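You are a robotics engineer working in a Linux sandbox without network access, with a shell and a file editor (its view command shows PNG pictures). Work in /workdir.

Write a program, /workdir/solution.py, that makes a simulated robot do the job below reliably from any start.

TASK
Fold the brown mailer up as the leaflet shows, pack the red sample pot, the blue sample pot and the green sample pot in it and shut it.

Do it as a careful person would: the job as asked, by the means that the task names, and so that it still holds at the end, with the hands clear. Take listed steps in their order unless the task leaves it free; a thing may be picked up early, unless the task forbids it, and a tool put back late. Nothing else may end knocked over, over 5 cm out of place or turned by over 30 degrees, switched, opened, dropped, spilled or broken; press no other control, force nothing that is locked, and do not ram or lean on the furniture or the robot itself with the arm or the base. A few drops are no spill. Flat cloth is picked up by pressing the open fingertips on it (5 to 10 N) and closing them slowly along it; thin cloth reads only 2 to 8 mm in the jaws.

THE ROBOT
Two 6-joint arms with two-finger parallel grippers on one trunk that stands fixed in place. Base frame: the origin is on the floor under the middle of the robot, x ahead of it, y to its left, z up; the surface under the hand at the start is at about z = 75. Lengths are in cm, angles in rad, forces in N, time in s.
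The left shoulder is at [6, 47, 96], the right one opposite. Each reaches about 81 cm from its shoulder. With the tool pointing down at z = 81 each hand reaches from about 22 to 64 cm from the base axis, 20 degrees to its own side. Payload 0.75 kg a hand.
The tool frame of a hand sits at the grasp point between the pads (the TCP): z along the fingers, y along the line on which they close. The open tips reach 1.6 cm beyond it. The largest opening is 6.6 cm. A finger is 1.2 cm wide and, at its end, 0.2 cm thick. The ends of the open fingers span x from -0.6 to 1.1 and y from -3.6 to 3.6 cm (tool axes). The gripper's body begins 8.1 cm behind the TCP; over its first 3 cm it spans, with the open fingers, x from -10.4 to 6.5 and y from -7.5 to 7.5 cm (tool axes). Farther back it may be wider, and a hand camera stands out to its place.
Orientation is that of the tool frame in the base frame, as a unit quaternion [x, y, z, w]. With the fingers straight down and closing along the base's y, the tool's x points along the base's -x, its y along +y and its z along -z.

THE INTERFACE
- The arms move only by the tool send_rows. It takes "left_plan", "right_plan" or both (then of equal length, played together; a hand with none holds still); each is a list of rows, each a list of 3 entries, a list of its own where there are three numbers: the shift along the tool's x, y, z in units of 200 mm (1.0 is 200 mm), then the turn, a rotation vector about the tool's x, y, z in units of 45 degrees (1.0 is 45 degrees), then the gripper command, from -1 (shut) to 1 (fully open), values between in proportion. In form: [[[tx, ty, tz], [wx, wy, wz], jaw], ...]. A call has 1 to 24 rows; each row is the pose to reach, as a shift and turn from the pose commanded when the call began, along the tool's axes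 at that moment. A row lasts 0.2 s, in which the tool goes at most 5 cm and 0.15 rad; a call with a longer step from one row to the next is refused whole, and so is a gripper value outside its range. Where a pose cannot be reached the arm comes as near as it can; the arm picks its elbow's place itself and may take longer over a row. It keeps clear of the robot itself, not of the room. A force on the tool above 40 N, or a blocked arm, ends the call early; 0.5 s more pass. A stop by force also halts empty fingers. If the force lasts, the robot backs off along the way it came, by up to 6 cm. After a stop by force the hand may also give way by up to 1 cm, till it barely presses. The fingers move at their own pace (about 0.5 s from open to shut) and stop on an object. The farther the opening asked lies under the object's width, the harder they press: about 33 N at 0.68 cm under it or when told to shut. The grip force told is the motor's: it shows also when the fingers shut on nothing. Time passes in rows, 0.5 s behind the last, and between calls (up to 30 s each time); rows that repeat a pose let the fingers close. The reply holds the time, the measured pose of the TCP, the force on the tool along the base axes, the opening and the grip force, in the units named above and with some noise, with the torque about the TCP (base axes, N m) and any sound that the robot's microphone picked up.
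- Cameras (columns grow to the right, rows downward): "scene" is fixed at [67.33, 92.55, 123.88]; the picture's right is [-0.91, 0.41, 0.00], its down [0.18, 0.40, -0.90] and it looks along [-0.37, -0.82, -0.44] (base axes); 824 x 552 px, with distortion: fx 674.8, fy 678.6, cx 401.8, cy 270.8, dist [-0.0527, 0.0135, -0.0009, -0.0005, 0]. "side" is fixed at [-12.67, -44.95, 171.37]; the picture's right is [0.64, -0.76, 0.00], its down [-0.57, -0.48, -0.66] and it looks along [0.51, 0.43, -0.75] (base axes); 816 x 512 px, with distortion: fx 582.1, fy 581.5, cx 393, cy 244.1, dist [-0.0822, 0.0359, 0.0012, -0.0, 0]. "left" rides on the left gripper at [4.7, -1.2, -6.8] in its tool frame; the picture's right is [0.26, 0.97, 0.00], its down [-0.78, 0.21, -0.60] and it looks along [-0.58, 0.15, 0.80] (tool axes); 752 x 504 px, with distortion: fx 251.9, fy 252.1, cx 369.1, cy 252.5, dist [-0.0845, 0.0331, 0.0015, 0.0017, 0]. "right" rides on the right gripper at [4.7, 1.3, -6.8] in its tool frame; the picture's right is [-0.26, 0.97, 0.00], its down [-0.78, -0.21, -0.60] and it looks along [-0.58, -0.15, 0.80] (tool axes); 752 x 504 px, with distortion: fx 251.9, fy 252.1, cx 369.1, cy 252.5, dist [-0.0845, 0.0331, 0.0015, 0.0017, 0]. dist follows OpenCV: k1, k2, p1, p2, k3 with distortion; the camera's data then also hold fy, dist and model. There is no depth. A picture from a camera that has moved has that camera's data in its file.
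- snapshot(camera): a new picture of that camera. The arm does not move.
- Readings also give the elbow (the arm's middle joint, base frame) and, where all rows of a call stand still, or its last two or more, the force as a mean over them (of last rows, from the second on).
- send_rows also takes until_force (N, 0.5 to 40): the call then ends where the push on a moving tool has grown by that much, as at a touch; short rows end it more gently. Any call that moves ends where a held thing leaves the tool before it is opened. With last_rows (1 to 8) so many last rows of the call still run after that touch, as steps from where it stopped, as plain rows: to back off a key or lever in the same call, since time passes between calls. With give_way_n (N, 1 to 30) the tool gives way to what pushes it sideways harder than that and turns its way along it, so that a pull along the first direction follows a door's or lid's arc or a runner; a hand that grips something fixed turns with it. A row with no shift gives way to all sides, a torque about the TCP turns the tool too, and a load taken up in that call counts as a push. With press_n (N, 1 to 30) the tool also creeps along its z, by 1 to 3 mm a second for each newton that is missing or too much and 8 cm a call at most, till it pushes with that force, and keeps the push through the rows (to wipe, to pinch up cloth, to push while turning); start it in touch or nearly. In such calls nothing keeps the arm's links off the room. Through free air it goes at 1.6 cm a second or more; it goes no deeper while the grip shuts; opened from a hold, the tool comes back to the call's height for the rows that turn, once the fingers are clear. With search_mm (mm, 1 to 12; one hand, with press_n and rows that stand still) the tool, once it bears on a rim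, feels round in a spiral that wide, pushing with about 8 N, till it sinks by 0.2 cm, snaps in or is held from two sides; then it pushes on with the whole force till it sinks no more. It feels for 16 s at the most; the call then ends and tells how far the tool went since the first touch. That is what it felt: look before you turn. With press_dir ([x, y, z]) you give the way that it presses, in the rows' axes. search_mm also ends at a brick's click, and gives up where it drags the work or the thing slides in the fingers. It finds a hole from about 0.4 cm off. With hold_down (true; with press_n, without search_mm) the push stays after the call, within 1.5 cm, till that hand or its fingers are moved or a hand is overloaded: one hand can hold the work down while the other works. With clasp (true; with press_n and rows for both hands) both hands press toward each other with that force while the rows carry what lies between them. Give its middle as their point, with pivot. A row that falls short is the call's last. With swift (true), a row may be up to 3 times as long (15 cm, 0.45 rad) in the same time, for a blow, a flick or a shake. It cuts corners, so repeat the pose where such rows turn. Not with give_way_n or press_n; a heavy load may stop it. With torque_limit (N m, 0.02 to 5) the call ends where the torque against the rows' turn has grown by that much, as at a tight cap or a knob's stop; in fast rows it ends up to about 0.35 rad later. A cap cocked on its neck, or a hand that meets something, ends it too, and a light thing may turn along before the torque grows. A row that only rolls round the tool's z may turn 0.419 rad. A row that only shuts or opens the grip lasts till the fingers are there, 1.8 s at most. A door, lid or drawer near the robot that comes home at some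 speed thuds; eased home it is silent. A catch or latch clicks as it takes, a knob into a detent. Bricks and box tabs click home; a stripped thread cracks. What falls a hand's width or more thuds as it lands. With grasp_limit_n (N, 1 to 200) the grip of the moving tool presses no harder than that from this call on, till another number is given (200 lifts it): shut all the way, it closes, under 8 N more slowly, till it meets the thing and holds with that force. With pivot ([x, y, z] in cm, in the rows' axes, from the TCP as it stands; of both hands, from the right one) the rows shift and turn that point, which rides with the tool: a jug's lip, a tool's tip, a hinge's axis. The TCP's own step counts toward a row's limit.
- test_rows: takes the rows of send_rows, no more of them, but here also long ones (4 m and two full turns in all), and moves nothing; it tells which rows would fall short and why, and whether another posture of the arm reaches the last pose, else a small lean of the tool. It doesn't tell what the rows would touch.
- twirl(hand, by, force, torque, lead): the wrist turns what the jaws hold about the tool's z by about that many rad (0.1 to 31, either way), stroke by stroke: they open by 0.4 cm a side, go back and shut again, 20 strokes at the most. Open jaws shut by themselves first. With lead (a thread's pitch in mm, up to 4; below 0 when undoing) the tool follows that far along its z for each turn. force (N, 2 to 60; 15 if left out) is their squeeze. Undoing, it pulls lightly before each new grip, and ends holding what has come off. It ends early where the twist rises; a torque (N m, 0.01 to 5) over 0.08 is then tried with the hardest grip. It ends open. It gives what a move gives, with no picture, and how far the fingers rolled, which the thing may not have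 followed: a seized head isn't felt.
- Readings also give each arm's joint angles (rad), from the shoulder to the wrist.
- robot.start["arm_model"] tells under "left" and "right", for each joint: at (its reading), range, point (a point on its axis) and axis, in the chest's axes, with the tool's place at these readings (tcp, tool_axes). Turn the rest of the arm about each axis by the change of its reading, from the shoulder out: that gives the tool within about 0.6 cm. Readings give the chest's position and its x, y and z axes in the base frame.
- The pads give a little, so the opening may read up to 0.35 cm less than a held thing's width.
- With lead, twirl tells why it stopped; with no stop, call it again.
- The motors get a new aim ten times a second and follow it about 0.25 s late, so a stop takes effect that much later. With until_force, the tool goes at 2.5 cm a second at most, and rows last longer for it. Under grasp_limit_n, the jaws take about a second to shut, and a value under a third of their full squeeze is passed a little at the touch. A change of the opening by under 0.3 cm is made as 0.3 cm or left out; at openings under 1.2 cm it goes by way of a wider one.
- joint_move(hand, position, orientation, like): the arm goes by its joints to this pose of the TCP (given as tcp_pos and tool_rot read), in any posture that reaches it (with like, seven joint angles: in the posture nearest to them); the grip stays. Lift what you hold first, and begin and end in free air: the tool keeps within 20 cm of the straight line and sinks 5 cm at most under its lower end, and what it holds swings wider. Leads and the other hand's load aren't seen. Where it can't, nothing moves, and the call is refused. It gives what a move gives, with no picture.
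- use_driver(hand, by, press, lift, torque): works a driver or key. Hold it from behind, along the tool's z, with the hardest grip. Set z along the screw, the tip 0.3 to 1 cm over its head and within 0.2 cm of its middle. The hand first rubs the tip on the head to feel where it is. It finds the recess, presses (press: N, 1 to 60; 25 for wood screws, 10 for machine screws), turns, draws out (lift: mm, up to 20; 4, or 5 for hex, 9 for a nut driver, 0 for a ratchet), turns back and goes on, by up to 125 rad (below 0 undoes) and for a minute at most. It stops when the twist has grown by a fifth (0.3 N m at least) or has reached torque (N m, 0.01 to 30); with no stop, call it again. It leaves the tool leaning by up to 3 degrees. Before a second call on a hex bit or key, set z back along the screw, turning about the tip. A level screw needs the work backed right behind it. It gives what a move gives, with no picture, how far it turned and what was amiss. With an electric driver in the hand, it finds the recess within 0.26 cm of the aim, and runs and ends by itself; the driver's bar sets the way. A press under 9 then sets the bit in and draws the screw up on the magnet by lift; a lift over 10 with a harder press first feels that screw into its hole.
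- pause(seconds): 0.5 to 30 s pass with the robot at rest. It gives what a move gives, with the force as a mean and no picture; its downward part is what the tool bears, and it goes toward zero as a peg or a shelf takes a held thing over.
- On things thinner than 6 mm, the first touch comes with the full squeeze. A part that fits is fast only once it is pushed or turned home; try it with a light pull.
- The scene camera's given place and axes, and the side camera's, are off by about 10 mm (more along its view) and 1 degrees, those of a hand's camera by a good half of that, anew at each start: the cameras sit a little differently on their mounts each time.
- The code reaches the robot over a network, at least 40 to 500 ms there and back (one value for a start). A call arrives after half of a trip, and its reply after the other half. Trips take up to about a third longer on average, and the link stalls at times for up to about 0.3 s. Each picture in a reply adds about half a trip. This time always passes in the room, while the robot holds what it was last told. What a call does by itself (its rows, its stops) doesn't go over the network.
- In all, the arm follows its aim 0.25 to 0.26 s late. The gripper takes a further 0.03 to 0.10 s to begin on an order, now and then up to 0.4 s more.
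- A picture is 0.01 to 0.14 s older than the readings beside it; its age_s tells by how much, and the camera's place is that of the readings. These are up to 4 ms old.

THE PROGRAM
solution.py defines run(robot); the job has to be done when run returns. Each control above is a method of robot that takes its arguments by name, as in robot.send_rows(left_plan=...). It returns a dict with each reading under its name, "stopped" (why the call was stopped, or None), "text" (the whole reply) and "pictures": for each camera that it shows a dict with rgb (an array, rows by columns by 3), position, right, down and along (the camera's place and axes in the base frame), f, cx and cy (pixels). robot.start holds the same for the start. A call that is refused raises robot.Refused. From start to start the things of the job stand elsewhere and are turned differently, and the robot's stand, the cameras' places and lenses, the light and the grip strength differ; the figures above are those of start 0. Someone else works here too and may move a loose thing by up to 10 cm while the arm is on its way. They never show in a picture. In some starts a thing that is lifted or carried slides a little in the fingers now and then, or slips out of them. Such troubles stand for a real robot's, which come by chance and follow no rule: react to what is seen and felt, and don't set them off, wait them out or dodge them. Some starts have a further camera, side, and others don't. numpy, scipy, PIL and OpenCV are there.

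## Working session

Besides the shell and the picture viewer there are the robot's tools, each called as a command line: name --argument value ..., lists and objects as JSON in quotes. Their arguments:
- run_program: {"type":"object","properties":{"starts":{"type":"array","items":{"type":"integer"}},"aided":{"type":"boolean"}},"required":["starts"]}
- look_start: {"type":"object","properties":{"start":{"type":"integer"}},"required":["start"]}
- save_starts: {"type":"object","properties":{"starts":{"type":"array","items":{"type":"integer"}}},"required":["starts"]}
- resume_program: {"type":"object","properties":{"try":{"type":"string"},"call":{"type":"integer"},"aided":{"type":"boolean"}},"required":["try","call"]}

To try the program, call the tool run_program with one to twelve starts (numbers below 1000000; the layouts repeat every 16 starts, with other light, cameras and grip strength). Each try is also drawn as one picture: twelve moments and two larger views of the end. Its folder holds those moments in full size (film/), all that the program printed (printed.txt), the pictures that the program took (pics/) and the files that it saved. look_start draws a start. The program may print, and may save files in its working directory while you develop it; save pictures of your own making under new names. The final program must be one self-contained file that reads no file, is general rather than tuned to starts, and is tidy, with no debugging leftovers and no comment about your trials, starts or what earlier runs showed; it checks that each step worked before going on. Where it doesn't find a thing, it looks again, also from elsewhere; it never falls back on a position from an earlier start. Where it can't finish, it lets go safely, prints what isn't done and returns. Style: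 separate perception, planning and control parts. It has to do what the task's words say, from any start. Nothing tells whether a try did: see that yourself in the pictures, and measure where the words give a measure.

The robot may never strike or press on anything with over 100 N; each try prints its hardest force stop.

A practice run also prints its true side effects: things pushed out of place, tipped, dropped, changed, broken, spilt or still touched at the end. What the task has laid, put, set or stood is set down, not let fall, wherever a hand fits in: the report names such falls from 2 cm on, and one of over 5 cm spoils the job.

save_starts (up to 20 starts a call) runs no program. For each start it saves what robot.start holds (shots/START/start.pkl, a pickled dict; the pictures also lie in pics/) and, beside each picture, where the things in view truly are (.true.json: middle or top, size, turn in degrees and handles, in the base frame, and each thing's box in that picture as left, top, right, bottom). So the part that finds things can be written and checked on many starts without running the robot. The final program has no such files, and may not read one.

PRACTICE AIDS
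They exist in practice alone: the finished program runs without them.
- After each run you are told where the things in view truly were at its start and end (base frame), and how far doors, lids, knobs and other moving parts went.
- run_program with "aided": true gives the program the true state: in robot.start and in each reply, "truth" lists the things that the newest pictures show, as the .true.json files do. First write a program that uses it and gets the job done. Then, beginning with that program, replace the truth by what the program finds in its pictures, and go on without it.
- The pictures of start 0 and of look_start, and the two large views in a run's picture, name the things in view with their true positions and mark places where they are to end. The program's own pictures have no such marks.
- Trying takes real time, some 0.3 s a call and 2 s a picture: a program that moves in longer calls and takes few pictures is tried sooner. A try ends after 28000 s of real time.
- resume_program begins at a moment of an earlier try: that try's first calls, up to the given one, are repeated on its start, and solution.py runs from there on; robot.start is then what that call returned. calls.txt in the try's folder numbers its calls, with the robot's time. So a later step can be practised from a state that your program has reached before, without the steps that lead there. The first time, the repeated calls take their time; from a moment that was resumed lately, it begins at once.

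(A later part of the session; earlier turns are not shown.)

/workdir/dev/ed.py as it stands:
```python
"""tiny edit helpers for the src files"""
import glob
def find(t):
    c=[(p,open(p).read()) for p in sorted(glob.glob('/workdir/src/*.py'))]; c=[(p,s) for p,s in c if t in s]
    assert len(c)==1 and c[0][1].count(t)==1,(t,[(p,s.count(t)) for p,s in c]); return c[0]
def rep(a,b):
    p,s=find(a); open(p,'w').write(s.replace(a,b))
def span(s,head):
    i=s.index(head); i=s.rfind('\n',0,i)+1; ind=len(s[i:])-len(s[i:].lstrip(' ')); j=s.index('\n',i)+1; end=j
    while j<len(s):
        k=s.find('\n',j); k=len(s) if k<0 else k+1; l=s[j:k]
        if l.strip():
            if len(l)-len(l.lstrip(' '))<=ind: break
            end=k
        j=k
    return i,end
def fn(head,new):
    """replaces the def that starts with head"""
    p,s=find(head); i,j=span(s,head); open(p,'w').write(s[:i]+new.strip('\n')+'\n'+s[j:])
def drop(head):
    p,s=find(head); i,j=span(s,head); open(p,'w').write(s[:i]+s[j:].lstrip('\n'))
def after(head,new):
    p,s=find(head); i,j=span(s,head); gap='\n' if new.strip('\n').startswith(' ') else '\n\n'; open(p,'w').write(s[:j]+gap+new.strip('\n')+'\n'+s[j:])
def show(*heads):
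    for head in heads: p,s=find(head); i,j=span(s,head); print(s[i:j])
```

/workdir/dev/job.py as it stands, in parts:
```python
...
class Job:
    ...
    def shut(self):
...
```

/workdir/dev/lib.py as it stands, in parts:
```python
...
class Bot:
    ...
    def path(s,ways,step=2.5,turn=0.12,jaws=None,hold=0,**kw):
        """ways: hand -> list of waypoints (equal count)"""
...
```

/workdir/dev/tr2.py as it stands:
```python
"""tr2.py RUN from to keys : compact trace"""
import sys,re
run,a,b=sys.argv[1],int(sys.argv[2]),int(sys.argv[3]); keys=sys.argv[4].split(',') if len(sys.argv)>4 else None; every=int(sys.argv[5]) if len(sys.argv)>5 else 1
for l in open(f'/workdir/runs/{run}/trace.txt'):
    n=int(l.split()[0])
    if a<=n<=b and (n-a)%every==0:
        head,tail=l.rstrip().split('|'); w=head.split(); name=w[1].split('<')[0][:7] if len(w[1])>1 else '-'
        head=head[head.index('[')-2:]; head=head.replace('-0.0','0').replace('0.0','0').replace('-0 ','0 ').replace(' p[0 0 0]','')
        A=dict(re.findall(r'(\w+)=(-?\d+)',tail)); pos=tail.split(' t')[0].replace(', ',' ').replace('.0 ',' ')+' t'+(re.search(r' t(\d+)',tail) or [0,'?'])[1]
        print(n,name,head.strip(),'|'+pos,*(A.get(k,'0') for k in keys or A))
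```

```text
[1542 s] Done: pack the green pot.
[1748 s] Done: fold the tuck flap and the wings.
[1822 s] Trouble: the lid does not stay shut.
[1891 s] Trouble: the lid does not stay shut.
[1956 s] Trouble: the lid does not stay shut.
[1998 s] Trouble: the pots are not all in sight.
[2005 s] Not done: shut the lid.

start 133: the program ran to its end; ended at 1698 s after 841 calls; force stops 0; side effects: none; picture: runs/078_start133/film.png
truly, at the start (base frame, cm): brown mailer middle [30.9, 19.9, 75.1], turned -92.0 degrees; red sample pot middle [28.1, -14.1, 77.2], turned -91.0 degrees; brown mailer inside top [31.3, 19.9, 75.3], turned -92.0 degrees; blue sample pot middle [35.6, -14.1, 77.2], turned -91.0 degrees; green sample pot middle [43.1, -14.2, 77.2], turned -91.0 degrees; brown mailer back wall middle [39.9, 19.6, 75.1], turned to -0.0 degrees (shut 90.0, open 0.0); brown mailer right back ear middle [39.4, 8.0, 75.1], turned to 0.0 degrees (shut 90.0, open 0.0); brown mailer lid middle [48.8, 19.3, 75.1], turned to -0.0 degrees (shut 90.0, open 0.0); brown mailer left back ear middle [40.2, 31.2, 75.1], turned to 0.0 degrees (shut 90.0, open 0.0); brown mailer right outer wall middle [30.4, 7.4, 75.1], turned to -0.0 degrees (shut 90.0, open 0.0); brown mailer left outer wall middle [31.3, 32.4, 75.1], turned to -0.0 degrees (shut 90.0, open 0.0); brown mailer right lid wing middle [48.5, 8.7, 75.1], turned to 0.0 degrees (shut 90.0, open 0.0); brown mailer front wall middle [21.9, 20.2, 75.1], turned to -0.0 degrees (shut 90.0, open 0.0); brown mailer left lid wing middle [49.3, 29.8, 75.1], turned to 0.0 degrees (shut 90.0, open 0.0); brown mailer right wall top middle [30.3, 3.9, 75.1], turned to 0.0 degrees (shut 90.0, open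 0.0); brown mailer left wall top middle [31.4, 35.9, 75.1], turned to 0.0 degrees (shut 90.0, open 0.0)
truly, at the end (base frame, cm): brown mailer middle [45.2, 16.9, 75.1], turned -82.0 degrees; red sample pot middle [47.9, 13.4, 77.0], turned -125.0 degrees; brown mailer inside top [45.6, 17.0, 75.3], turned -82.0 degrees; blue sample pot middle [47.0, 20.7, 77.0], turned -86.0 degrees; green sample pot middle [43.4, 16.4, 77.0], turned -85.0 degrees; sample board middle [35.6, -14.1, 75.2], turned -91.0 degrees; brown mailer left wall top middle [44.0, 25.9, 81.5], turned to 80.9 degrees (shut 90.0, open 0.0); brown mailer left lid wing middle [43.9, 24.5, 82.8], turned to 102.9 degrees (shut 90.0, open 0.0); spray bottle trigger middle [48.1, -45.7, 97.5], turned to -0.0 degrees (shut 0.0, open 20.0); brown mailer left front ear middle [40.8, 25.4, 78.1], turned to 89.5 degrees (shut 90.0, open 0.0); brown mailer left outer wall middle [43.9, 26.2, 78.3], turned to 89.6 degrees (shut 90.0, open 0.0); brown mailer left inner wall middle [44.0, 25.5, 78.5], turned to 98.3 degrees (shut 90.0, open 0.0); brown mailer tuck flap middle [38.9, 16.1, 86.8], turned to 55.9 degrees (shut 90.0, open 0.0); old toothbrush middle [48.0, -31.0, 75.8], turned -86.0 degrees; brown mailer left back ear middle [47.2, 26.3, 78.1], turned to 89.5 degrees (shut 90.0, open 0.0); brown mailer lid middle [46.2, 17.1, 84.7], turned to 54.7 degrees (shut 90.0, open 0.0)
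truly, parts that move: brown mailer back wall turns from 90 (shut) to 0 (open) degrees: -0 at the start, -0.1 to 100.7 on the way, 91.1 at the end; brown mailer right back ear turns from 90 (shut) to 0 (open) degrees: 0 at the start, -34.1 to 131.9 on the way, 89.5 at the end; brown mailer lid turns from 90 (shut) to 0 (open) degrees: -0 at the start, -2.1 to 87.3 on the way, 54.7 at the end; brown mailer left back ear turns from 90 (shut) to 0 (open) degrees: 0 at the start, -29.1 to 160.6 on the way, 89.5 at the end; brown mailer right outer wall turns from 90 (shut) to 0 (open) degrees: -0 at the start, -15.3 to 92.8 on the way, 89.6 at the end; brown mailer left outer wall turns from 90 (shut) to 0 (open) degrees: -0 at the start, -0 to 90.5 on the way, 89.6 at the end; brown mailer right lid wing turns from 90 (shut) to 0 (open) degrees: 0 at the start, -0.2 to 172 on the way, 102.9 at the end; brown mailer front wall turns from 90 (shut) to 0 (open) degrees: -0 at the start, -0 to 149 on the way, 90.8 at the end
[80 s] Done: find the mailer.
[86 s] Done: find the pots.
[274 s] Done: raise the back wall.
[442 s] Done: raise the front wall.
[526 s] Done: fold the right back ear in.
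[571 s] Done: fold the right front ear in.
[734 s] Done: fold and lock the right wall.
[826 s] Done: fold the left back ear in.
[883 s] Done: fold the left front ear in.
[1033 s] Done: fold and lock the left wall.
[1123 s] Done: pack the red pot.
[1192 s] Done: pack the blue pot.
[1265 s] Done: pack the green pot.
[1436 s] Done: fold the tuck flap and the wings.
[1511 s] Trouble: the lid does not stay shut.
[1577 s] Trouble: the lid does not stay shut.
[1646 s] Trouble: the lid does not stay shut.
[1690 s] Trouble: the pots are not all in sight.
[1698 s] Not done: shut the lid.

start 134: the program ran to its end; ended at 1442 s after 727 calls; force stops 0; side effects: none; picture: runs/078_start134/film.png
truly, at the start (base frame, cm): brown mailer middle [42.1, 24.4, 75.1], turned -87.0 degrees; red sample pot middle [30.0, -5.5, 77.2], turned -96.0 degrees; brown mailer inside top [42.5, 24.5, 75.3], turned -87.0 degrees; blue sample pot middle [37.4, -6.3, 77.2], turned -96.0 degrees; green sample pot middle [44.9, -7.1, 77.2], turned -96.0 degrees; brown mailer front wall middle [33.0, 24.0, 75.1], turned to 0.0 degrees (shut 90.0, open 0.0); brown mailer right front ear middle [33.8, 12.4, 75.1], turned to -0.0 degrees (shut 90.0, open 0.0); sample board middle [37.4, -6.3, 75.2], turned -96.0 degrees; brown mailer left front ear middle [32.5, 35.6, 75.1], turned to -0.0 degrees (shut 90.0, open 0.0); brown mailer right outer wall middle [42.7, 12.0, 75.1], turned to -0.0 degrees (shut 90.0, open 0.0); brown mailer left outer wall middle [41.4, 36.9, 75.1], turned to -0.0 degrees (shut 90.0, open 0.0); brown mailer back wall middle [51.1, 24.9, 75.1], turned to -0.0 degrees (shut 90.0, open 0.0); brown mailer right wall top middle [42.9, 8.5, 75.1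], turned to 0.0 degrees (shut 90.0, open 0.0); brown mailer left wall top middle [41.2, 40.4, 75.1], turned to 0.0 degrees (shut 90.0, open 0.0); brown mailer right back ear middle [51.6, 13.3, 75.1], turned to 0.0 degrees (shut 90.0, open 0.0); brown mailer right inner wall middle [43.1, 5.1, 75.1], turned to 0.0 degrees (shut 90.0, open 0.0)
truly, at the end (base frame, cm): brown mailer middle [38.3, 18.1, 75.1], turned -88.0 degrees; red sample pot middle [40.5, 14.6, 77.0], turned -55.0 degrees; blue sample pot middle [40.4, 21.9, 77.0], turned -54.0 degrees; green sample pot middle [36.7, 18.3, 77.0], turned -93.0 degrees; brown mailer left wall top middle [38.0, 27.1, 81.5], turned to 80.6 degrees (shut 90.0, open 0.0); brown mailer left front ear middle [34.7, 27.0, 78.2], turned to 89.5 degrees (shut 90.0, open 0.0); brown mailer left outer wall middle [38.0, 27.4, 78.3], turned to 89.6 degrees (shut 90.0, open 0.0); brown mailer left inner wall middle [38.0, 26.7, 78.5], turned to 98.7 degrees (shut 90.0, open 0.0); brown mailer left lid wing middle [38.1, 25.8, 78.9], turned to 103.1 degrees (shut 90.0, open 0.0); brown mailer left back ear middle [41.2, 27.2, 78.1], turned to 89.5 degrees (shut 90.0, open 0.0); sample board middle [37.4, -6.3, 75.2], turned -96.0 degrees; old toothbrush middle [48.0, -26.0, 75.8], turned -86.0 degrees; brown mailer lid middle [38.4, 18.1, 81.2], turned to 91.1 degrees (shut 90.0, open 0.0); brown mailer front wall middle [32.4, 17.9, 78.3], turned to 89.2 degrees (shut 90.0, open 0.0); brown mailer tuck flap middle [32.7, 17.9, 78.2], turned to 88.5 degrees (shut 90.0, open 0.0); spray bottle middle [51.5, -42.0, 88.5], turned -20.0 degrees
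truly, parts that move: brown mailer front wall turns from 90 (shut) to 0 (open) degrees: 0 at the start, 0 to 103.7 on the way, 89.2 at the end; brown mailer right front ear turns from 90 (shut) to 0 (open) degrees: -0 at the start, -32.9 to 157.4 on the way, 89.5 at the end; brown mailer left front ear turns from 90 (shut) to 0 (open) degrees: -0 at the start, -28.3 to 159.9 on the way, 89.5 at the end; brown mailer right outer wall turns from 90 (shut) to 0 (open) degrees: -0 at the start, -12.2 to 90.9 on the way, 89.6 at the end; brown mailer left outer wall turns from 90 (shut) to 0 (open) degrees: -0 at the start, -0 to 90.5 on the way, 89.6 at the end; brown mailer back wall turns from 90 (shut) to 0 (open) degrees: -0 at the start, -0.3 to 97.8 on the way, 91.2 at the end; brown mailer right wall top turns from 90 (shut) to 0 (open) degrees: 0 at the start, -1 to 98.2 on the way, 81.6 at the end; brown mailer left wall top turns from 90 (shut) to 0 (open) degrees: 0 at the start, 0 to 98.5 on the way, 80.6 at the end
[73 s] Done: find the mailer.
[79 s] Done: find the pots.
[274 s] Done: raise the back wall.
[446 s] Done: raise the front wall.
[530 s] Done: fold the right back ear in.
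[582 s] Done: fold the right front ear in.
[742 s] Done: fold and lock the right wall.
[835 s] Done: fold the left back ear in.
[892 s] Done: fold the left front ear in.
[1043 s] Done: fold and lock the left wall.
[1094 s] Done: pack the red pot.
[1129 s] Done: pack the blue pot.
[1198 s] Done: pack the green pot.
[1367 s] Done: fold the tuck flap and the wings.
[1442 s] Done: shut the lid.

start 136: the program ran to its end; ended at 1344 s after 749 calls; force stops 0; side effects: none; picture: runs/078_start136/film.png
truly, at the start (base frame, cm): brown mailer middle [41.7, 24.4, 75.1], turned -51.0 degrees; red sample pot middle [28.3, 0.1, 77.2], turned -95.0 degrees; brown mailer inside top [42.0, 24.7, 75.3], turned -51.0 degrees; blue sample pot middle [35.7, -0.6, 77.2], turned -95.0 degrees; green sample pot middle [43.2, -1.3, 77.2], turned -95.0 degrees; sample board middle [35.7, -0.6, 75.2], turned -95.0 degrees; brown mailer left outer wall middle [33.8, 34.1, 75.1], turned to -0.0 degrees (shut 90.0, open 0.0); brown mailer left back ear middle [41.2, 39.1, 75.1], turned to 0.0 degrees (shut 90.0, open 0.0); brown mailer left wall top middle [31.6, 36.8, 75.1], turned to 0.0 degrees (shut 90.0, open 0.0); brown mailer back wall middle [48.7, 30.1, 75.1], turned to -0.0 degrees (shut 90.0, open 0.0); brown mailer left inner wall middle [29.4, 39.5, 75.1], turned to 0.0 degrees (shut 90.0, open 0.0); brown mailer left front ear middle [27.4, 27.8, 75.1], turned to -0.0 degrees (shut 90.0, open 0.0); brown mailer front wall middle [34.7, 18.7, 75.1], turned to 0.0 degrees (shut 90.0, open 0.0); brown mailer left lid wing middle [49.0, 44.0, 75.1], turned to 0.0 degrees (shut 90.0, open 0.0); brown mailer lid middle [55.6, 35.8, 75.1], turned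 to -0.0 degrees (shut 90.0, open 0.0); brown mailer right front ear middle [42.1, 9.8, 75.1], turned to -0.0 degrees (shut 90.0, open 0.0)
truly, at the end (base frame, cm): brown mailer middle [38.6, 23.0, 75.1], turned -96.0 degrees; red sample pot middle [40.6, 19.3, 77.0], turned -73.0 degrees; brown mailer inside top [39.0, 23.0, 75.3], turned -96.0 degrees; blue sample pot middle [41.2, 26.1, 77.0], turned -114.0 degrees; green sample pot middle [37.0, 23.3, 77.0], turned -73.0 degrees; brown mailer left wall top middle [39.6, 32.0, 81.5], turned to 80.9 degrees (shut 90.0, open 0.0); spray bottle trigger middle [48.0, -35.8, 97.5], turned to -0.0 degrees (shut 0.0, open 20.0); brown mailer left front ear middle [36.3, 32.3, 78.2], turned to 89.5 degrees (shut 90.0, open 0.0); brown mailer left outer wall middle [39.6, 32.3, 78.3], turned to 89.6 degrees (shut 90.0, open 0.0); brown mailer left inner wall middle [39.5, 31.6, 78.5], turned to 98.4 degrees (shut 90.0, open 0.0); brown mailer left lid wing middle [39.5, 30.6, 79.0], turned to 103.1 degrees (shut 90.0, open 0.0); brown mailer left back ear middle [42.8, 31.6, 78.1], turned to 89.5 degrees (shut 90.0, open 0.0); brown mailer lid middle [38.7, 23.0, 81.3], turned to 90.5 degrees (shut 90.0, open 0.0); brown mailer front wall middle [32.7, 23.6, 78.3], turned to 89.2 degrees (shut 90.0, open 0.0); brown mailer tuck flap middle [33.0, 23.6, 78.3], turned to 89.2 degrees (shut 90.0, open 0.0); old toothbrush middle [48.0, -21.0, 75.8], turned -86.0 degrees
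truly, parts that move: brown mailer left outer wall turns from 90 (shut) to 0 (open) degrees: -0 at the start, -0 to 90.4 on the way, 89.6 at the end; brown mailer left back ear turns from 90 (shut) to 0 (open) degrees: 0 at the start, -31.4 to 157.8 on the way, 89.5 at the end; brown mailer left wall top turns from 90 (shut) to 0 (open) degrees: 0 at the start, 0 to 98.2 on the way, 80.9 at the end; brown mailer back wall turns from 90 (shut) to 0 (open) degrees: -0 at the start, -0.1 to 97.1 on the way, 91.2 at the end; brown mailer left inner wall turns from 90 (shut) to 0 (open) degrees: 0 at the start, 0 to 110.6 on the way, 98.4 at the end; brown mailer left front ear turns from 90 (shut) to 0 (open) degrees: -0 at the start, -30.1 to 163.9 on the way, 89.5 at the end; brown mailer front wall turns from 90 (shut) to 0 (open) degrees: 0 at the start, -0.1 to 96.9 on the way, 89.2 at the end; brown mailer left lid wing turns from 90 (shut) to 0 (open) degrees: 0 at the start, -18 to 172 on the way, 103.1 at the end
[66 s] Done: find the mailer.
[76 s] Done: find the pots.
[302 s] Done: raise the back wall.
[458 s] Done: raise the front wall.
[554 s] Done: fold the right back ear in.
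[597 s] Done: fold the right front ear in.
[734 s] Done: fold and lock the right wall.
[814 s] Done: fold the left back ear in.
[858 s] Done: fold the left front ear in.
[987 s] Done: fold and lock the left wall.
[1066 s] Done: pack the red pot.
[1097 s] Done: pack the blue pot.
[1132 s] Done: pack the green pot.
[1274 s] Done: fold the tuck flap and the wings.
[1344 s] Done: shut the lid.

start 137: the program ran to its end; ended at 1628 s after 897 calls; force stops 0; side effects: none; picture: runs/078_start137/film.png
truly, at the start (base frame, cm): brown mailer middle [32.8, 16.6, 75.1], turned -61.0 degrees; red sample pot middle [28.0, -11.3, 77.2], turned -93.0 degrees; brown mailer inside top [33.1, 16.8, 75.3], turned -61.0 degrees; blue sample pot middle [35.5, -11.8, 77.2], turned -93.0 degrees; green sample pot middle [43.0, -12.2, 77.2], turned -93.0 degrees; brown mailer back wall middle [40.7, 21.1, 75.1], turned to -0.0 degrees (shut 90.0, open 0.0); brown mailer left back ear middle [34.9, 31.1, 75.1], turned to 0.0 degrees (shut 90.0, open 0.0); brown mailer left outer wall middle [26.7, 27.6, 75.1], turned to -0.0 degrees (shut 90.0, open 0.0); brown mailer lid middle [48.4, 25.4, 75.1], turned to -0.0 degrees (shut 90.0, open 0.0); brown mailer left wall top middle [25.0, 30.6, 75.1], turned to 0.0 degrees (shut 90.0, open 0.0); brown mailer front wall middle [24.9, 12.2, 75.1], turned to 0.0 degrees (shut 90.0, open 0.0); brown mailer left lid wing middle [43.4, 34.6, 75.1], turned to 0.0 degrees (shut 90.0, open 0.0); brown mailer right back ear middle [46.3, 10.9, 75.1], turned to 0.0 degrees (shut 90.0, open 0.0); brown mailer right outer wall middle [38.9, 5.7, 75.1], turned to -0.0 degrees (shut 90.0, open 0.0); sample board middle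 [35.5, -11.8, 75.2], turned -93.0 degrees; brown mailer left front ear middle [19.3, 22.4, 75.1], turned to -0.0 degrees (shut 90.0, open 0.0)
truly, at the end (base frame, cm): brown mailer middle [44.0, 16.4, 75.1], turned -88.0 degrees; red sample pot middle [45.7, 12.8, 77.0], turned -51.0 degrees; blue sample pot middle [45.5, 20.0, 77.0], turned -33.0 degrees; green sample pot middle [41.3, 16.5, 77.0], turned -94.0 degrees; sample board middle [35.5, -11.8, 75.2], turned -93.0 degrees; brown mailer left lid wing middle [43.5, 24.1, 82.9], turned to 102.9 degrees (shut 90.0, open 0.0); brown mailer left wall top middle [43.7, 25.4, 81.5], turned to 81.0 degrees (shut 90.0, open 0.0); spray bottle trigger middle [48.0, -45.8, 97.5], turned to -0.0 degrees (shut 0.0, open 20.0); brown mailer tuck flap middle [37.7, 16.2, 86.9], turned to 56.2 degrees (shut 90.0, open 0.0); brown mailer left outer wall middle [43.7, 25.7, 78.3], turned to 89.6 degrees (shut 90.0, open 0.0); brown mailer left inner wall middle [43.7, 25.0, 78.5], turned to 98.3 degrees (shut 90.0, open 0.0); old toothbrush middle [48.0, -31.0, 75.8], turned -86.0 degrees; brown mailer left back ear middle [46.9, 25.5, 78.1], turned to 89.6 degrees (shut 90.0, open 0.0); brown mailer lid middle [45.0, 16.4, 84.7], turned to 54.7 degrees (shut 90.0, open 0.0); brown mailer right wall top middle [44.2, 7.4, 81.5], turned to 81.7 degrees (shut 90.0, open 0.0); brown mailer right lid wing middle [43.9, 8.7, 82.9], turned to 102.9 degrees (shut 90.0, open 0.0)
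truly, parts that move: brown mailer back wall turns from 90 (shut) to 0 (open) degrees: -0 at the start, -0.3 to 100.3 on the way, 90.8 at the end; brown mailer left back ear turns from 90 (shut) to 0 (open) degrees: 0 at the start, -29.5 to 159.8 on the way, 89.6 at the end; brown mailer left outer wall turns from 90 (shut) to 0 (open) degrees: -0 at the start, -0.9 to 90.5 on the way, 89.6 at the end; brown mailer lid turns from 90 (shut) to 0 (open) degrees: -0 at the start, -3.1 to 87.3 on the way, 54.7 at the end; brown mailer left wall top turns from 90 (shut) to 0 (open) degrees: 0 at the start, 0 to 98.6 on the way, 81 at the end; brown mailer front wall turns from 90 (shut) to 0 (open) degrees: 0 at the start, 0 to 110.9 on the way, 90.7 at the end; brown mailer left lid wing turns from 90 (shut) to 0 (open) degrees: 0 at the start, -16.8 to 172 on the way, 102.9 at the end; brown mailer right back ear turns from 90 (shut) to 0 (open) degrees: 0 at the start, -32.8 to 160 on the way, 89.6 at the end
[69 s] Done: find the mailer.
[74 s] Done: find the pots.
[286 s] Done: raise the back wall.
[450 s] Done: raise the front wall.
[579 s] Done: fold the right back ear in.
[632 s] Done: fold the right front ear in.
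[790 s] Done: fold and lock the right wall.
[885 s] Done: fold the left back ear in.
[929 s] Done: fold the left front ear in.
[1065 s] Done: fold and lock the left wall.
[1117 s] Done: pack the red pot.
[1160 s] Done: pack the blue pot.
[1232 s] Done: pack the green pot.
[1391 s] Done: fold the tuck flap and the wings.
[1462 s] Trouble: the lid does not stay shut.
[1521 s] Trouble: the lid does not stay shut.
[1587 s] Trouble: the lid does not stay shut.
[1624 s] Trouble: the pots are not all in sight.
[1628 s] Not done: shut the lid.

start 138: the program ran to its end; ended at 1610 s after 892 calls; force stops 0; side effects: none; picture: runs/078_start138/film.png
truly, at the start (base frame, cm): brown mailer middle [26.6, 32.2, 75.1], turned -101.0 degrees; red sample pot middle [33.6, -3.0, 77.2], turned 175.0 degrees; brown mailer inside top [27.0, 32.1, 75.3], turned -101.0 degrees; blue sample pot middle [33.0, -10.4, 77.2], turned 175.0 degrees; green sample pot middle [32.4, -17.9, 77.2], turned 175.0 degrees; sample board middle [33.0, -10.4, 75.2], turned 175.0 degrees; brown mailer right inner wall middle [22.8, 13.1, 75.1], turned to 0.0 degrees (shut 90.0, open 0.0); brown mailer right back ear middle [33.1, 19.1, 75.1], turned to 0.0 degrees (shut 90.0, open 0.0); brown mailer right lid wing middle [42.2, 18.3, 75.1], turned to 0.0 degrees (shut 90.0, open 0.0); brown mailer right wall top middle [23.5, 16.5, 75.1], turned to 0.0 degrees (shut 90.0, open 0.0); brown mailer right outer wall middle [24.1, 19.9, 75.1], turned to -0.0 degrees (shut 90.0, open 0.0); old toothbrush middle [43.0, -26.0, 75.8], turned -86.0 degrees; brown mailer back wall middle [35.5, 30.4, 75.1], turned to -0.0 degrees (shut 90.0, open 0.0); brown mailer lid middle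 [44.2, 28.7, 75.1], turned to -0.0 degrees (shut 90.0, open 0.0); brown mailer right front ear middle [15.6, 22.5, 75.1], turned to -0.0 degrees (shut 90.0, open 0.0); brown mailer left back ear middle [37.6, 41.8, 75.1], turned to 0.0 degrees (shut 90.0, open 0.0)
truly, at the end (base frame, cm): brown mailer middle [45.8, 18.4, 75.1], turned -90.0 degrees; brown mailer inside top [46.2, 18.4, 75.3], turned -90.0 degrees; blue sample pot middle [47.5, 21.9, 77.0], turned -128.0 degrees; green sample pot middle [43.5, 18.1, 77.0], turned 176.0 degrees; spray bottle trigger middle [43.0, -40.8, 97.5], turned to -0.0 degrees (shut 0.0, open 20.0); sample board middle [33.1, -11.2, 75.2], turned 176.0 degrees; old toothbrush middle [43.0, -26.0, 75.8], turned -86.0 degrees; brown mailer left lid wing middle [45.4, 26.1, 82.8], turned to 102.8 degrees (shut 90.0, open 0.0); brown mailer left wall top middle [45.7, 27.4, 81.5], turned to 80.5 degrees (shut 90.0, open 0.0); brown mailer left front ear middle [42.5, 27.4, 78.1], turned to 89.5 degrees (shut 90.0, open 0.0); brown mailer tuck flap middle [39.3, 18.3, 87.1], turned to 49.5 degrees (shut 90.0, open 0.0); brown mailer left outer wall middle [45.7, 27.7, 78.3], turned to 89.6 degrees (shut 90.0, open 0.0); brown mailer left inner wall middle [45.7, 27.0, 78.5], turned to 98.8 degrees (shut 90.0, open 0.0); spray bottle middle [46.5, -42.0, 88.5], turned -20.0 degrees; brown mailer left back ear middle [48.9, 27.4, 78.1], turned to 89.5 degrees (shut 90.0, open 0.0); brown mailer lid middle [46.8, 18.4, 84.7], turned to 54.9 degrees (shut 90.0, open 0.0)
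truly, parts that move: brown mailer right inner wall turns from 90 (shut) to 0 (open) degrees: 0 at the start, -0.2 to 110.1 on the way, 97.5 at the end; brown mailer right back ear turns from 90 (shut) to 0 (open) degrees: 0 at the start, -34.7 to 159.5 on the way, 89.5 at the end; brown mailer right lid wing turns from 90 (shut) to 0 (open) degrees: 0 at the start, 0 to 172 on the way, 102.9 at the end; brown mailer right wall top turns from 90 (shut) to 0 (open) degrees: 0 at the start, -0.8 to 98.4 on the way, 81.7 at the end; brown mailer right outer wall turns from 90 (shut) to 0 (open) degrees: -0 at the start, -13.3 to 91.5 on the way, 89.6 at the end; brown mailer back wall turns from 90 (shut) to 0 (open) degrees: -0 at the start, -0.1 to 149.5 on the way, 91.1 at the end; brown mailer lid turns from 90 (shut) to 0 (open) degrees: -0 at the start, -2 to 87.5 on the way, 54.9 at the end; brown mailer right front ear turns from 90 (shut) to 0 (open) degrees: -0 at the start, -33.1 to 160.3 on the way, 89.5 at the end
[66 s] Done: find the mailer.
[72 s] Done: find the pots.
[257 s] Done: raise the back wall.
[416 s] Done: raise the front wall.
[552 s] Done: fold the right back ear in.
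[595 s] Done: fold the right front ear in.
[743 s] Done: fold and lock the right wall.
[837 s] Done: fold the left back ear in.
[887 s] Done: fold the left front ear in.
[1085 s] Done: fold and lock the left wall.
[1134 s] Done: pack the red pot.
[1162 s] Done: pack the blue pot.
[1224 s] Done: pack the green pot.
[1380 s] Done: fold the tuck flap and the wings.
[1450 s] Trouble: the lid does not stay shut.
[1509 s] Trouble: the lid does not stay shut.
[1569 s] Trouble: the lid does not stay shut.
[1605 s] Trouble: the right arm did not get to its posture.
[1610 s] Not done: shut the lid.

start 140: the program ran to its end; ended at 1361 s after 764 calls; force stops 0; side effects: none; picture: runs/078_start140/film.png
truly, at the start (base frame, cm): brown mailer middle [37.7, 11.9, 75.1], turned -83.0 degrees; red sample pot middle [27.1, -22.8, 77.2], turned -87.0 degrees; brown mailer inside top [38.1, 12.0, 75.3], turned -83.0 degrees; blue sample pot middle [34.6, -22.5, 77.2], turned -87.0 degrees; green sample pot middle [42.1, -22.1, 77.2], turned -87.0 degrees; sample board middle [34.6, -22.5, 75.2], turned -87.0 degrees; brown mailer front wall middle [28.8, 10.9, 75.1], turned to 0.0 degrees (shut 90.0, open 0.0); brown mailer right outer wall middle [39.2, -0.5, 75.1], turned to -0.0 degrees (shut 90.0, open 0.0); brown mailer right front ear middle [30.2, -0.7, 75.1], turned to -0.0 degrees (shut 90.0, open 0.0); brown mailer right wall top middle [39.6, -4.0, 75.1], turned to 0.0 degrees (shut 90.0, open 0.0); brown mailer right inner wall middle [40.0, -7.4, 75.1], turned to 0.0 degrees (shut 90.0, open 0.0); brown mailer back wall middle [46.8, 13.0, 75.1], turned to -0.0 degrees (shut 90.0, open 0.0); brown mailer right back ear middle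 [48.0, 1.4, 75.1], turned to 0.0 degrees (shut 90.0, open 0.0); brown mailer left front ear middle [27.5, 22.4, 75.1], turned to -0.0 degrees (shut 90.0, open 0.0); brown mailer left outer wall middle [36.3, 24.3, 75.1], turned to -0.0 degrees (shut 90.0, open 0.0); old toothbrush middle [48.0, -41.0, 75.8], turned -86.0 degrees
truly, at the end (base frame, cm): brown mailer middle [37.6, 15.2, 75.1], turned -87.0 degrees; red sample pot middle [40.4, 11.8, 77.0], turned -105.0 degrees; brown mailer inside top [38.0, 15.2, 75.3], turned -87.0 degrees; blue sample pot middle [39.9, 18.6, 77.0], turned -85.0 degrees; green sample pot middle [36.2, 15.1, 77.0], turned -84.0 degrees; sample board middle [34.6, -22.4, 75.2], turned -87.0 degrees; brown mailer left wall top middle [37.1, 24.2, 81.5], turned to 80.6 degrees (shut 90.0, open 0.0); brown mailer left front ear middle [33.8, 24.0, 78.2], turned to 89.5 degrees (shut 90.0, open 0.0); brown mailer left outer wall middle [37.1, 24.5, 78.3], turned to 89.6 degrees (shut 90.0, open 0.0); brown mailer left inner wall middle [37.2, 23.8, 78.5], turned to 98.7 degrees (shut 90.0, open 0.0); brown mailer left lid wing middle [37.2, 22.8, 79.1], turned to 103.1 degrees (shut 90.0, open 0.0); brown mailer left back ear middle [40.3, 24.3, 78.1], turned to 89.5 degrees (shut 90.0, open 0.0); brown mailer right wall top middle [38.1, 6.1, 81.5], turned to 81.3 degrees (shut 90.0, open 0.0); brown mailer right front ear middle [34.8, 6.0, 78.2], turned to 89.5 degrees (shut 90.0, open 0.0); brown mailer right outer wall middle [38.1, 5.8, 78.3], turned to 89.6 degrees (shut 90.0, open 0.0); brown mailer lid middle [37.6, 15.2, 81.4], turned to 89.3 degrees (shut 90.0, open 0.0)
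truly, parts that move: brown mailer front wall turns from 90 (shut) to 0 (open) degrees: 0 at the start, 0 to 149.5 on the way, 89.1 at the end; brown mailer right outer wall turns from 90 (shut) to 0 (open) degrees: -0 at the start, -9.4 to 90.6 on the way, 89.6 at the end; brown mailer right front ear turns from 90 (shut) to 0 (open) degrees: -0 at the start, -33.5 to 160.5 on the way, 89.5 at the end; brown mailer right wall top turns from 90 (shut) to 0 (open) degrees: 0 at the start, -0.9 to 98.1 on the way, 81.3 at the end; brown mailer right inner wall turns from 90 (shut) to 0 (open) degrees: 0 at the start, 0 to 109.4 on the way, 97.9 at the end; brown mailer back wall turns from 90 (shut) to 0 (open) degrees: -0 at the start, -0.1 to 150.4 on the way, 91.2 at the end; brown mailer right back ear turns from 90 (shut) to 0 (open) degrees: 0 at the start, -38.6 to 159.6 on the way, 89.5 at the end; brown mailer left front ear turns from 90 (shut) to 0 (open) degrees: -0 at the start, -31.5 to 162.3 on the way, 89.5 at the end
[76 s] Done: find the mailer.
[81 s] Done: find the pots.
[212 s] Done: raise the back wall.
[384 s] Done: raise the front wall.
[454 s] Done: fold the right back ear in.
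[498 s] Done: fold the right front ear in.
[630 s] Done: fold and lock the right wall.
[716 s] Done: fold the left back ear in.
[766 s] Done: fold the left front ear in.
[890 s] Done: fold and lock the left wall.
[985 s] Done: pack the red pot.
[1067 s] Done: pack the blue pot.
[1138 s] Done: pack the green pot.
[1286 s] Done: fold the tuck flap and the wings.
[1361 s] Done: shut the lid.

start 142: the program ran to its end; ended at 1548 s after 779 calls; force stops 0; side effects: none; picture: runs/078_start142/film.png
truly, at the start (base frame, cm): brown mailer middle [30.0, 16.7, 75.1], turned -85.0 degrees; red sample pot middle [39.6, -12.5, 77.2], turned -95.0 degrees; brown mailer inside top [30.4, 16.7, 75.3], turned -85.0 degrees; blue sample pot middle [47.1, -13.1, 77.2], turned -95.0 degrees; green sample pot middle [54.6, -13.7, 77.2], turned -95.0 degrees; brown mailer back wall middle [39.0, 17.4, 75.1], turned to -0.0 degrees (shut 90.0, open 0.0); brown mailer left back ear middle [37.9, 29.0, 75.1], turned to 0.0 degrees (shut 90.0, open 0.0); brown mailer left outer wall middle [28.9, 29.1, 75.1], turned to -0.0 degrees (shut 90.0, open 0.0); brown mailer lid middle [47.9, 18.2, 75.1], turned to -0.0 degrees (shut 90.0, open 0.0); brown mailer left lid wing middle [47.0, 28.7, 75.1], turned to 0.0 degrees (shut 90.0, open 0.0); brown mailer left wall top middle [28.6, 32.6, 75.1], turned to 0.0 degrees (shut 90.0, open 0.0); brown mailer right back ear middle [39.9, 5.9, 75.1], turned to 0.0 degrees (shut 90.0, open 0.0); brown mailer front wall middle [21.0, 15.9, 75.1], turned to -0.0 degrees (shut 90.0, open 0.0); brown mailer left inner wall middle [28.3, 36.0, 75.1], turned to 0.0 degrees (shut 90.0, open 0.0); brown mailer right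 outer wall middle [31.1, 4.2, 75.1], turned to -0.0 degrees (shut 90.0, open 0.0); brown mailer left front ear middle [20.1, 27.4, 75.1], turned to -0.0 degrees (shut 90.0, open 0.0)
truly, at the end (base frame, cm): brown mailer middle [37.6, 15.4, 75.1], turned -87.0 degrees; red sample pot middle [40.4, 12.0, 77.0], turned -131.0 degrees; blue sample pot middle [40.2, 18.8, 77.0], turned -91.0 degrees; green sample pot middle [36.2, 15.5, 77.0], turned -92.0 degrees; brown mailer left wall top middle [37.2, 24.4, 81.5], turned to 81.1 degrees (shut 90.0, open 0.0); brown mailer left front ear middle [33.9, 24.3, 78.2], turned to 89.5 degrees (shut 90.0, open 0.0); brown mailer left outer wall middle [37.2, 24.8, 78.3], turned to 89.6 degrees (shut 90.0, open 0.0); brown mailer left inner wall middle [37.2, 24.1, 78.5], turned to 98.2 degrees (shut 90.0, open 0.0); brown mailer left lid wing middle [37.3, 23.1, 78.9], turned to 103.1 degrees (shut 90.0, open 0.0); spray bottle trigger middle [48.0, -45.8, 97.5], turned to -0.0 degrees (shut 0.0, open 20.0); brown mailer left back ear middle [40.4, 24.6, 78.1], turned to 89.5 degrees (shut 90.0, open 0.0); sample board middle [47.1, -13.1, 75.2], turned -95.0 degrees; old toothbrush middle [48.0, -31.0, 75.8], turned -86.0 degrees; brown mailer right wall top middle [38.1, 6.4, 81.5], turned to 81.6 degrees (shut 90.0, open 0.0); brown mailer lid middle [37.7, 15.4, 81.2], turned to 91.1 degrees (shut 90.0, open 0.0); brown mailer right outer wall middle [38.1, 6.1, 78.3], turned to 89.6 degrees (shut 90.0, open 0.0)
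truly, parts that move: brown mailer back wall turns from 90 (shut) to 0 (open) degrees: -0 at the start, -0.1 to 149.6 on the way, 91.2 at the end; brown mailer left back ear turns from 90 (shut) to 0 (open) degrees: 0 at the start, -31.4 to 156.9 on the way, 89.5 at the end; brown mailer left outer wall turns from 90 (shut) to 0 (open) degrees: -0 at the start, -0 to 90.4 on the way, 89.6 at the end; brown mailer lid turns from 90 (shut) to 0 (open) degrees: -0 at the start, -0.6 to 91.1 on the way, 91.1 at the end; brown mailer left lid wing turns from 90 (shut) to 0 (open) degrees: 0 at the start, -16.4 to 172 on the way, 103.1 at the end; brown mailer left wall top turns from 90 (shut) to 0 (open) degrees: 0 at the start, 0 to 98.7 on the way, 81.1 at the end; brown mailer right back ear turns from 90 (shut) to 0 (open) degrees: 0 at the start, -34.9 to 166.8 on the way, 89.5 at the end; brown mailer front wall turns from 90 (shut) to 0 (open) degrees: -0 at the start, -0 to 149.5 on the way, 89.2 at the end
[82 s] Done: find the mailer.
[97 s] Done: find the pots.
[280 s] Done: raise the back wall.
[449 s] Done: raise the front wall.
[548 s] Done: fold the right back ear in.
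[601 s] Done: fold the right front ear in.
[762 s] Done: fold and lock the right wall.
[858 s] Done: fold the left back ear in.
[909 s] Done: fold the left front ear in.
[1051 s] Done: fold and lock the left wall.
[1128 s] Done: pack the red pot.
[1202 s] Done: pack the blue pot.
[1293 s] Done: pack the green pot.
[1470 s] Done: fold the tuck flap and the wings.
[1548 s] Done: shut the lid.
```

```bash
cd /workdir
ls runs/078_start133 runs/078_start133/film | head -30; awk '$0~/ 14[3-9][0-9]\./ || $0~/ 15[01][0-9]\./' runs/078_start133/calls.txt | cut -c1-200 | head -40; tail -3 runs/078_start133/calls.txt | cut -c1-300
```

```text
runs/078_start133:
calls.txt
film
film.png
pics
printed.txt
solution.py

runs/078_start133/film:
00_0s.png
01_46s.png
02_98s.png
03_142s.png
04_243s.png
05_385s.png
06_602s.png
07_782s.png
08_968s.png
09_1133s.png
10_1395s.png
11_1698s.png
726 1431.1 s send_rows
727 1433.0 s joint_move
728 1434.9 s joint_move
729 1436.2 s pause
730 1436.5 s snapshot
731 1441.9 s send_rows
732 1443.7 s joint_move
733 1445.2 s joint_move
734 1447.4 s send_rows
735 1448.7 s pause
736 1450.3 s send_rows
737 1455.9 s send_rows
738 1458.1 s send_rows
739 1460.2 s send_rows
740 1461.2 s send_rows
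741 1462.1 s send_rows
742 1463.7 s send_rows
743 1465.8 s send_rows
744 1467.9 s send_rows
745 1469.3 s send_rows
746 1470.6 s send_rows
747 1472.4 s send_rows
748 1473.4 s send_rows
749 1474.5 s send_rows
750 1500.2 s pause
751 1501.6 s send_rows
752 1502.8 s send_rows
753 1504.6 s send_rows
754 1506.1 s send_rows
755 1508.2 s joint_move
756 1509.9 s joint_move
757 1511.2 s pause
758 1511.4 s snapshot
759 1515.7 s joint_move
760 1517.4 s joint_move
761 1518.7 s pause
762 1519.0 s snapshot
839 1693.8 s joint_move
840 1695.8 s joint_move
841 1698.0 s joint_move
```

```bash
cd /workdir && sed -n 30,75p src/b_model.py; python3 -c "
import sys; sys.path.insert(0,'dev')
from ed import *
show('def crease_moment','def tray_shape')"; for s in $(ls -d runs/076_start*); do a=$(grep " shut\|<shut" $s/trace.txt | grep "^[0-9]* shut" | head -1 | cut -d' ' -f1); [ -n "$a" ] && python3 dev/tr2.py ${s#runs/} $a $((a+1)) lid,tuck,lw,rw | cut -c1-130; done
```

```text
    rim, along = [], []
    for a, b in zip(corners, np.roll(corners, -1, 0)):
        count = max(1, round(np.linalg.norm(b - a) / 0.5))
        for i in range(count):
            rim += [[*(a + (b - a) * (i + 0.5) / count), z] for z in (-CARD / 2, CARD / 2)]
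            along += [[*unit(b - a), 0]] * 2
    return Panel(parent, np.array([*hinge, 0.0]), np.array([outward[1], -outward[0], 0.0]), corners,
                 np.array(rim), np.array(along), at_height(polygon_grid(corners, 0.9), 0))


def make_panels():
    """The blank as it lies flat; each panel hangs on its parent by a crease."""
    def rectangle(u0, u1, v0, v1):
        return [(u0, v0), (u1, v0), (u1, v1), (u0, v1)]
    ear = [(6.3, 9.0), (11.9, 9.0), (11.9, 11.5), (10.3, 14.3), (6.3, 14.3)]
    wing = [(12.6, 8.25), (22.9, 8.25), (21.2, 13.5), (17.6, 13.55), (16.0, 12.65), (14.6, 11.6), (13.4, 10.1)]
    tuck = [(23.65, -7.7), (27.6, -7.7), (28.7, -7.2), (29.2, -6.2),
            (29.2, 6.2), (28.7, 7.2), (27.6, 7.7), (23.65, 7.7)]
    panels = {"base": make_panel(None, (0, 0), (1, 0), rectangle(-5.9, 5.9, -9.3, 9.3)),
              "front": make_panel("base", (-5.9, 0), (-1, 0), rectangle(-12.2, -5.9, -9, 9)),
              "back": make_panel("base", (5.9, 0), (1, 0), rectangle(5.9, 12.2, -9, 9)),
              "lid": make_panel("back", (12.2, 0), (1, 0), rectangle(12.2, 23.65, -8.25, 8.25)),
              "tuck": make_panel("lid", (23.65, 0), (1, 0), tuck)}
    for side in SIDE_NAMES:
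        outer, top, inner = (part_name(side, part) for part in ("outer", "top", "inner"))
        parts = [(ear_name(end, side), END_NAMES[end], 9.0, np.multiply(ear, (end, 1))) for end in END_NAMES]
        parts += [(part_name(side, "wing"), "lid", 8.25, wing),
                  (outer, "base", 9.3, rectangle(-6.05, 6.05, 9.3, 15.6)),
                  (top, outer, 15.6, rectangle(-5.45, 5.45, 15.6, 16.3)),
                  (inner, top, 16.3, rectangle(-5.45, 5.45, 16.3, 22.4))]
        for name, parent, hinge, corners in parts:
            panels[name] = make_panel(parent, (0, hinge * side), (0, side), np.multiply(corners, (1, side)))
    return panels


PANELS = make_panels()


def carried_by(hinge, name):
    """Whether a panel moves with a crease."""
    return name is not None and (name == hinge or carried_by(hinge, PANELS[name].parent))


def crease_range(name):
    if name in END_NAMES.values() or name.endswith("outer"):
        return -3, 100
def crease_moment(angle, length):
    """The moment (N cm) that a crease of this length takes to fold it so far."""
    return 2.2 * length * np.radians(min(angle, 0.4 * angle + 7.2))

def tray_shape():
    """The creases once the four walls stand and are locked."""
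    shape = {"front": 90, "back": 90, "lid": 0}
    for side in SIDE_NAMES:
        shape |= strip_shape(side, 90, 270) | {ear_name(end, side): 90 for end in END_NAMES}
    return shape

837 shut l [-0.3 0.2 13.5] e[-5.1 -0.2 -7.7] p[0 0 -8] w3.48 F1 f[5 -1 2] | [36.4 22.5] -4.0 t0 32 115 103 103
838 shut l [-5.8 -0.2 7.0] e[0.3 0.2 -1.2] p[0 0 -8] w6.19 F0 f[0 -2 5] | [35.6 22.3] -4.0 t0 80 98 103 103
806 shut l [-0.1 0.2 13.7] e[-5.3 -0.2 -7.9] p[0 0 -8] w3.50 F2 f[4 -3 5] | [35.3 16.2] 0.0 t0 30 115 103 103
807 shut l [-5.9 0.1 6.8] e[0.5 -0.1 -1.0] p[0 0 -8] w6.23 F0 f[-1 1 5] | [34.6 16.1] 1.0 t0 81 98 103 103
802 shut l [-0.3 0.4 13.2] e[-5.2 -0.4 -7.4] p[0 0 -8] w3.32 F3 f[6 -3 2] | [36.8 19.3] 3.0 t0 36 115 103 103
803 shut l [-6.1 -0.1 6.6] e[0.7 0.1 -0.8] p[0 0 -8] w6.24 F1 f[1 -3 4] | [35.6 19.2] 4.0 t0 84 96 103 103
821 shut l [-0.1 0.2 13.5] e[-5.3 -0.2 -7.7] p[0 0 -8] w3.50 F0 f[5 -4 3] | [38.3 15.4] 2.0 t0 36 110 103 103
822 shut l [-6.1 0 6.7] e[0.6 0 -1.0] p[0 0 -8] w6.24 F0 f[0 -1 5] | [36.9 15.3] 2.0 t0 82 97 103 103
771 shut l [-0.2 0.2 13.7] e[-5.2 -0.2 -7.9] p[0 0 -8] w3.46 F1 f[4 -3 3] | [37.1 14.4] -1.0 t0 31 115 103 103
772 shut l [-6.0 -0.2 6.8] e[0.6 0.2 -1.1] p[0 0 -8] w6.23 F0 f[1 -1 4] | [36.4 14.1] 0.0 t0 80 99 103 103
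798 shut l [-0.4 0.3 13.4] e[-5.1 -0.3 -7.7] p[0 0 -8] w3.20 F16 f[3 -3 5] | [36.5 16.6] 2.0 t0 36 116 103 103
799 shut l [-6.0 0 6.6] e[0.6 0 -0.9] p[0 0 -8] w6.20 F1 f[1 -2 4] | [35.7 16.4] 3.0 t0 83 96 103 103
921 shut l [-0.6 0.4 12.9] e[-4.9 -0.4 -7.1] p[0 0 -8] w3.49 F2 f[0 -1 7] | [36 12.7] 13.0 t0 37 115 103 103
922 shut l [-6.2 0.4 5.6] e[0.8 -0.4 0.2] p[0 0 -8] w6.23 F0 f[1 -1 4] | [34.9 12.4] 14.0 t0 89 91 103 103
982 shut l [-0.5 0.4 13.2] e[-4.9 -0.4 -7.4] p[0 0 -8] w3.53 F2 f[5 -3 3] | [38.2 18.0] 7.0 t0 35 115 103 103
983 shut l [-6.2 -0.1 6.1] e[0.7 0.1 -0.3] p[0 0 -8] w6.19 F0 f[0 -4 5] | [37.3 17.7] 8.0 t0 86 93 103 103
```

```bash
cd /workdir && ls runs/078_start128/pics | tail -44 | grep png | tr '\n' ' '; grep -n snapshot runs/078_start128/calls.txt | tail -19 | head -8; a=$(grep "roll_tuck" runs/077_start101/trace.txt | head -1 | cut -d' ' -f1); python3 dev/tr2.py 077_start101 $((a-3)) $((a+14)) back,lid,tuck,lw,rw | cut -c1-130
```

```text
658_left.png 670_left.png 678_left.png 682_left.png 688_left.png 691_right.png 694_right.png 700_right.png 704_right.png 709_right.png 714_left.png 717_right.png 721_right.png 727_right.png 731_right.png 736_right.png 741_left.png 744_right.png 747_right.png 753_right.png 757_right.png 762_right.png 623:623 1191.5 s snapshot
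629:629 1199.6 s snapshot
632:632 1203.2 s snapshot
635:635 1206.8 s snapshot
641:641 1215.4 s snapshot
645:645 1222.0 s snapshot
650:650 1229.9 s snapshot
655:655 1236.7 s snapshot
699 reach l [5.2 5.9 20.6] e[0.2 -0.1 0.2] w4.00 F0 f[-5 2 2] | [36.8 16.6] 5.0 t0 91 4 0 0 0
700 settle l [5.3 5.9 20.7] e[0.1 -0.1 0.1] w4.00 F0 f[-4 1 2] | [36.8 16.6] 5.0 t0 91 4 0 0 0
701 settle l [5.4 5.9 20.8] e[0 -0.1 0] w4.00 F0 f[-1 1 -4] | [36.8 16.6] 5.0 t0 91 4 0 0 0
702 grip l [5.3 5.7 20.8] e[0.1 0.1 0] w0.18 F34 f[0 1 0] | [37 16.6] 4.0 t0 91 2 0 0 0
703 roll_tu l [2.6 5.6 16.4] e[0.9 0.2 -0.6] w0.18 F33 f[-8 2 3] | [37 16.5] 4.0 t1 90 3 113 -5 0
704 roll_tu l [3.2 5.6 15.5] e[0.3 0.2 0.3] w0.18 F33 f[-7 1 2] | [37 16.5] 4.0 t1 90 4 132 -16 0
705 roll_tu l [3.2 5.6 15.4] e[0.2 0.2 0.4] w0.18 F34 f[-5 0 0] | [37.1 16.5] 4.0 t0 90 4 132 -15 0
706 roll_tu l [2.4 5.6 18.4] e[0.2 0.2 0.2] w0.18 F33 f[2 -1 -1] | [37.1 16.4] 4.0 t0 90 3 74 -5 0
707 let_go l [2.4 5.6 18.4] e[0 0 0] w0.18 F32 f[-4 2 2] | [37.1 16.4] 4.0 t0 90 3 74 -5 0
708 let_go l [2.3 5.5 18.3] e[0.1 0.1 0.1] w3.48 F0 f[-3 2 3] | [37.1 16.4] 4.0 t0 90 3 74 -5 0
709 draw_ba l [2.2 9.5 18.6] e[-0.1 0.1 -0.1] w3.48 F0 f[5 0 -6] | [37.1 16.4] 4.0 t0 90 4 74 -5 0
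710 travel l [2.1 9.5 18.6] e[-0.1 0.1 -0.1] w1.38 F0 f[3 -1 -4] | [37.1 16.4] 4.0 t0 90 4 74 -5 0
```

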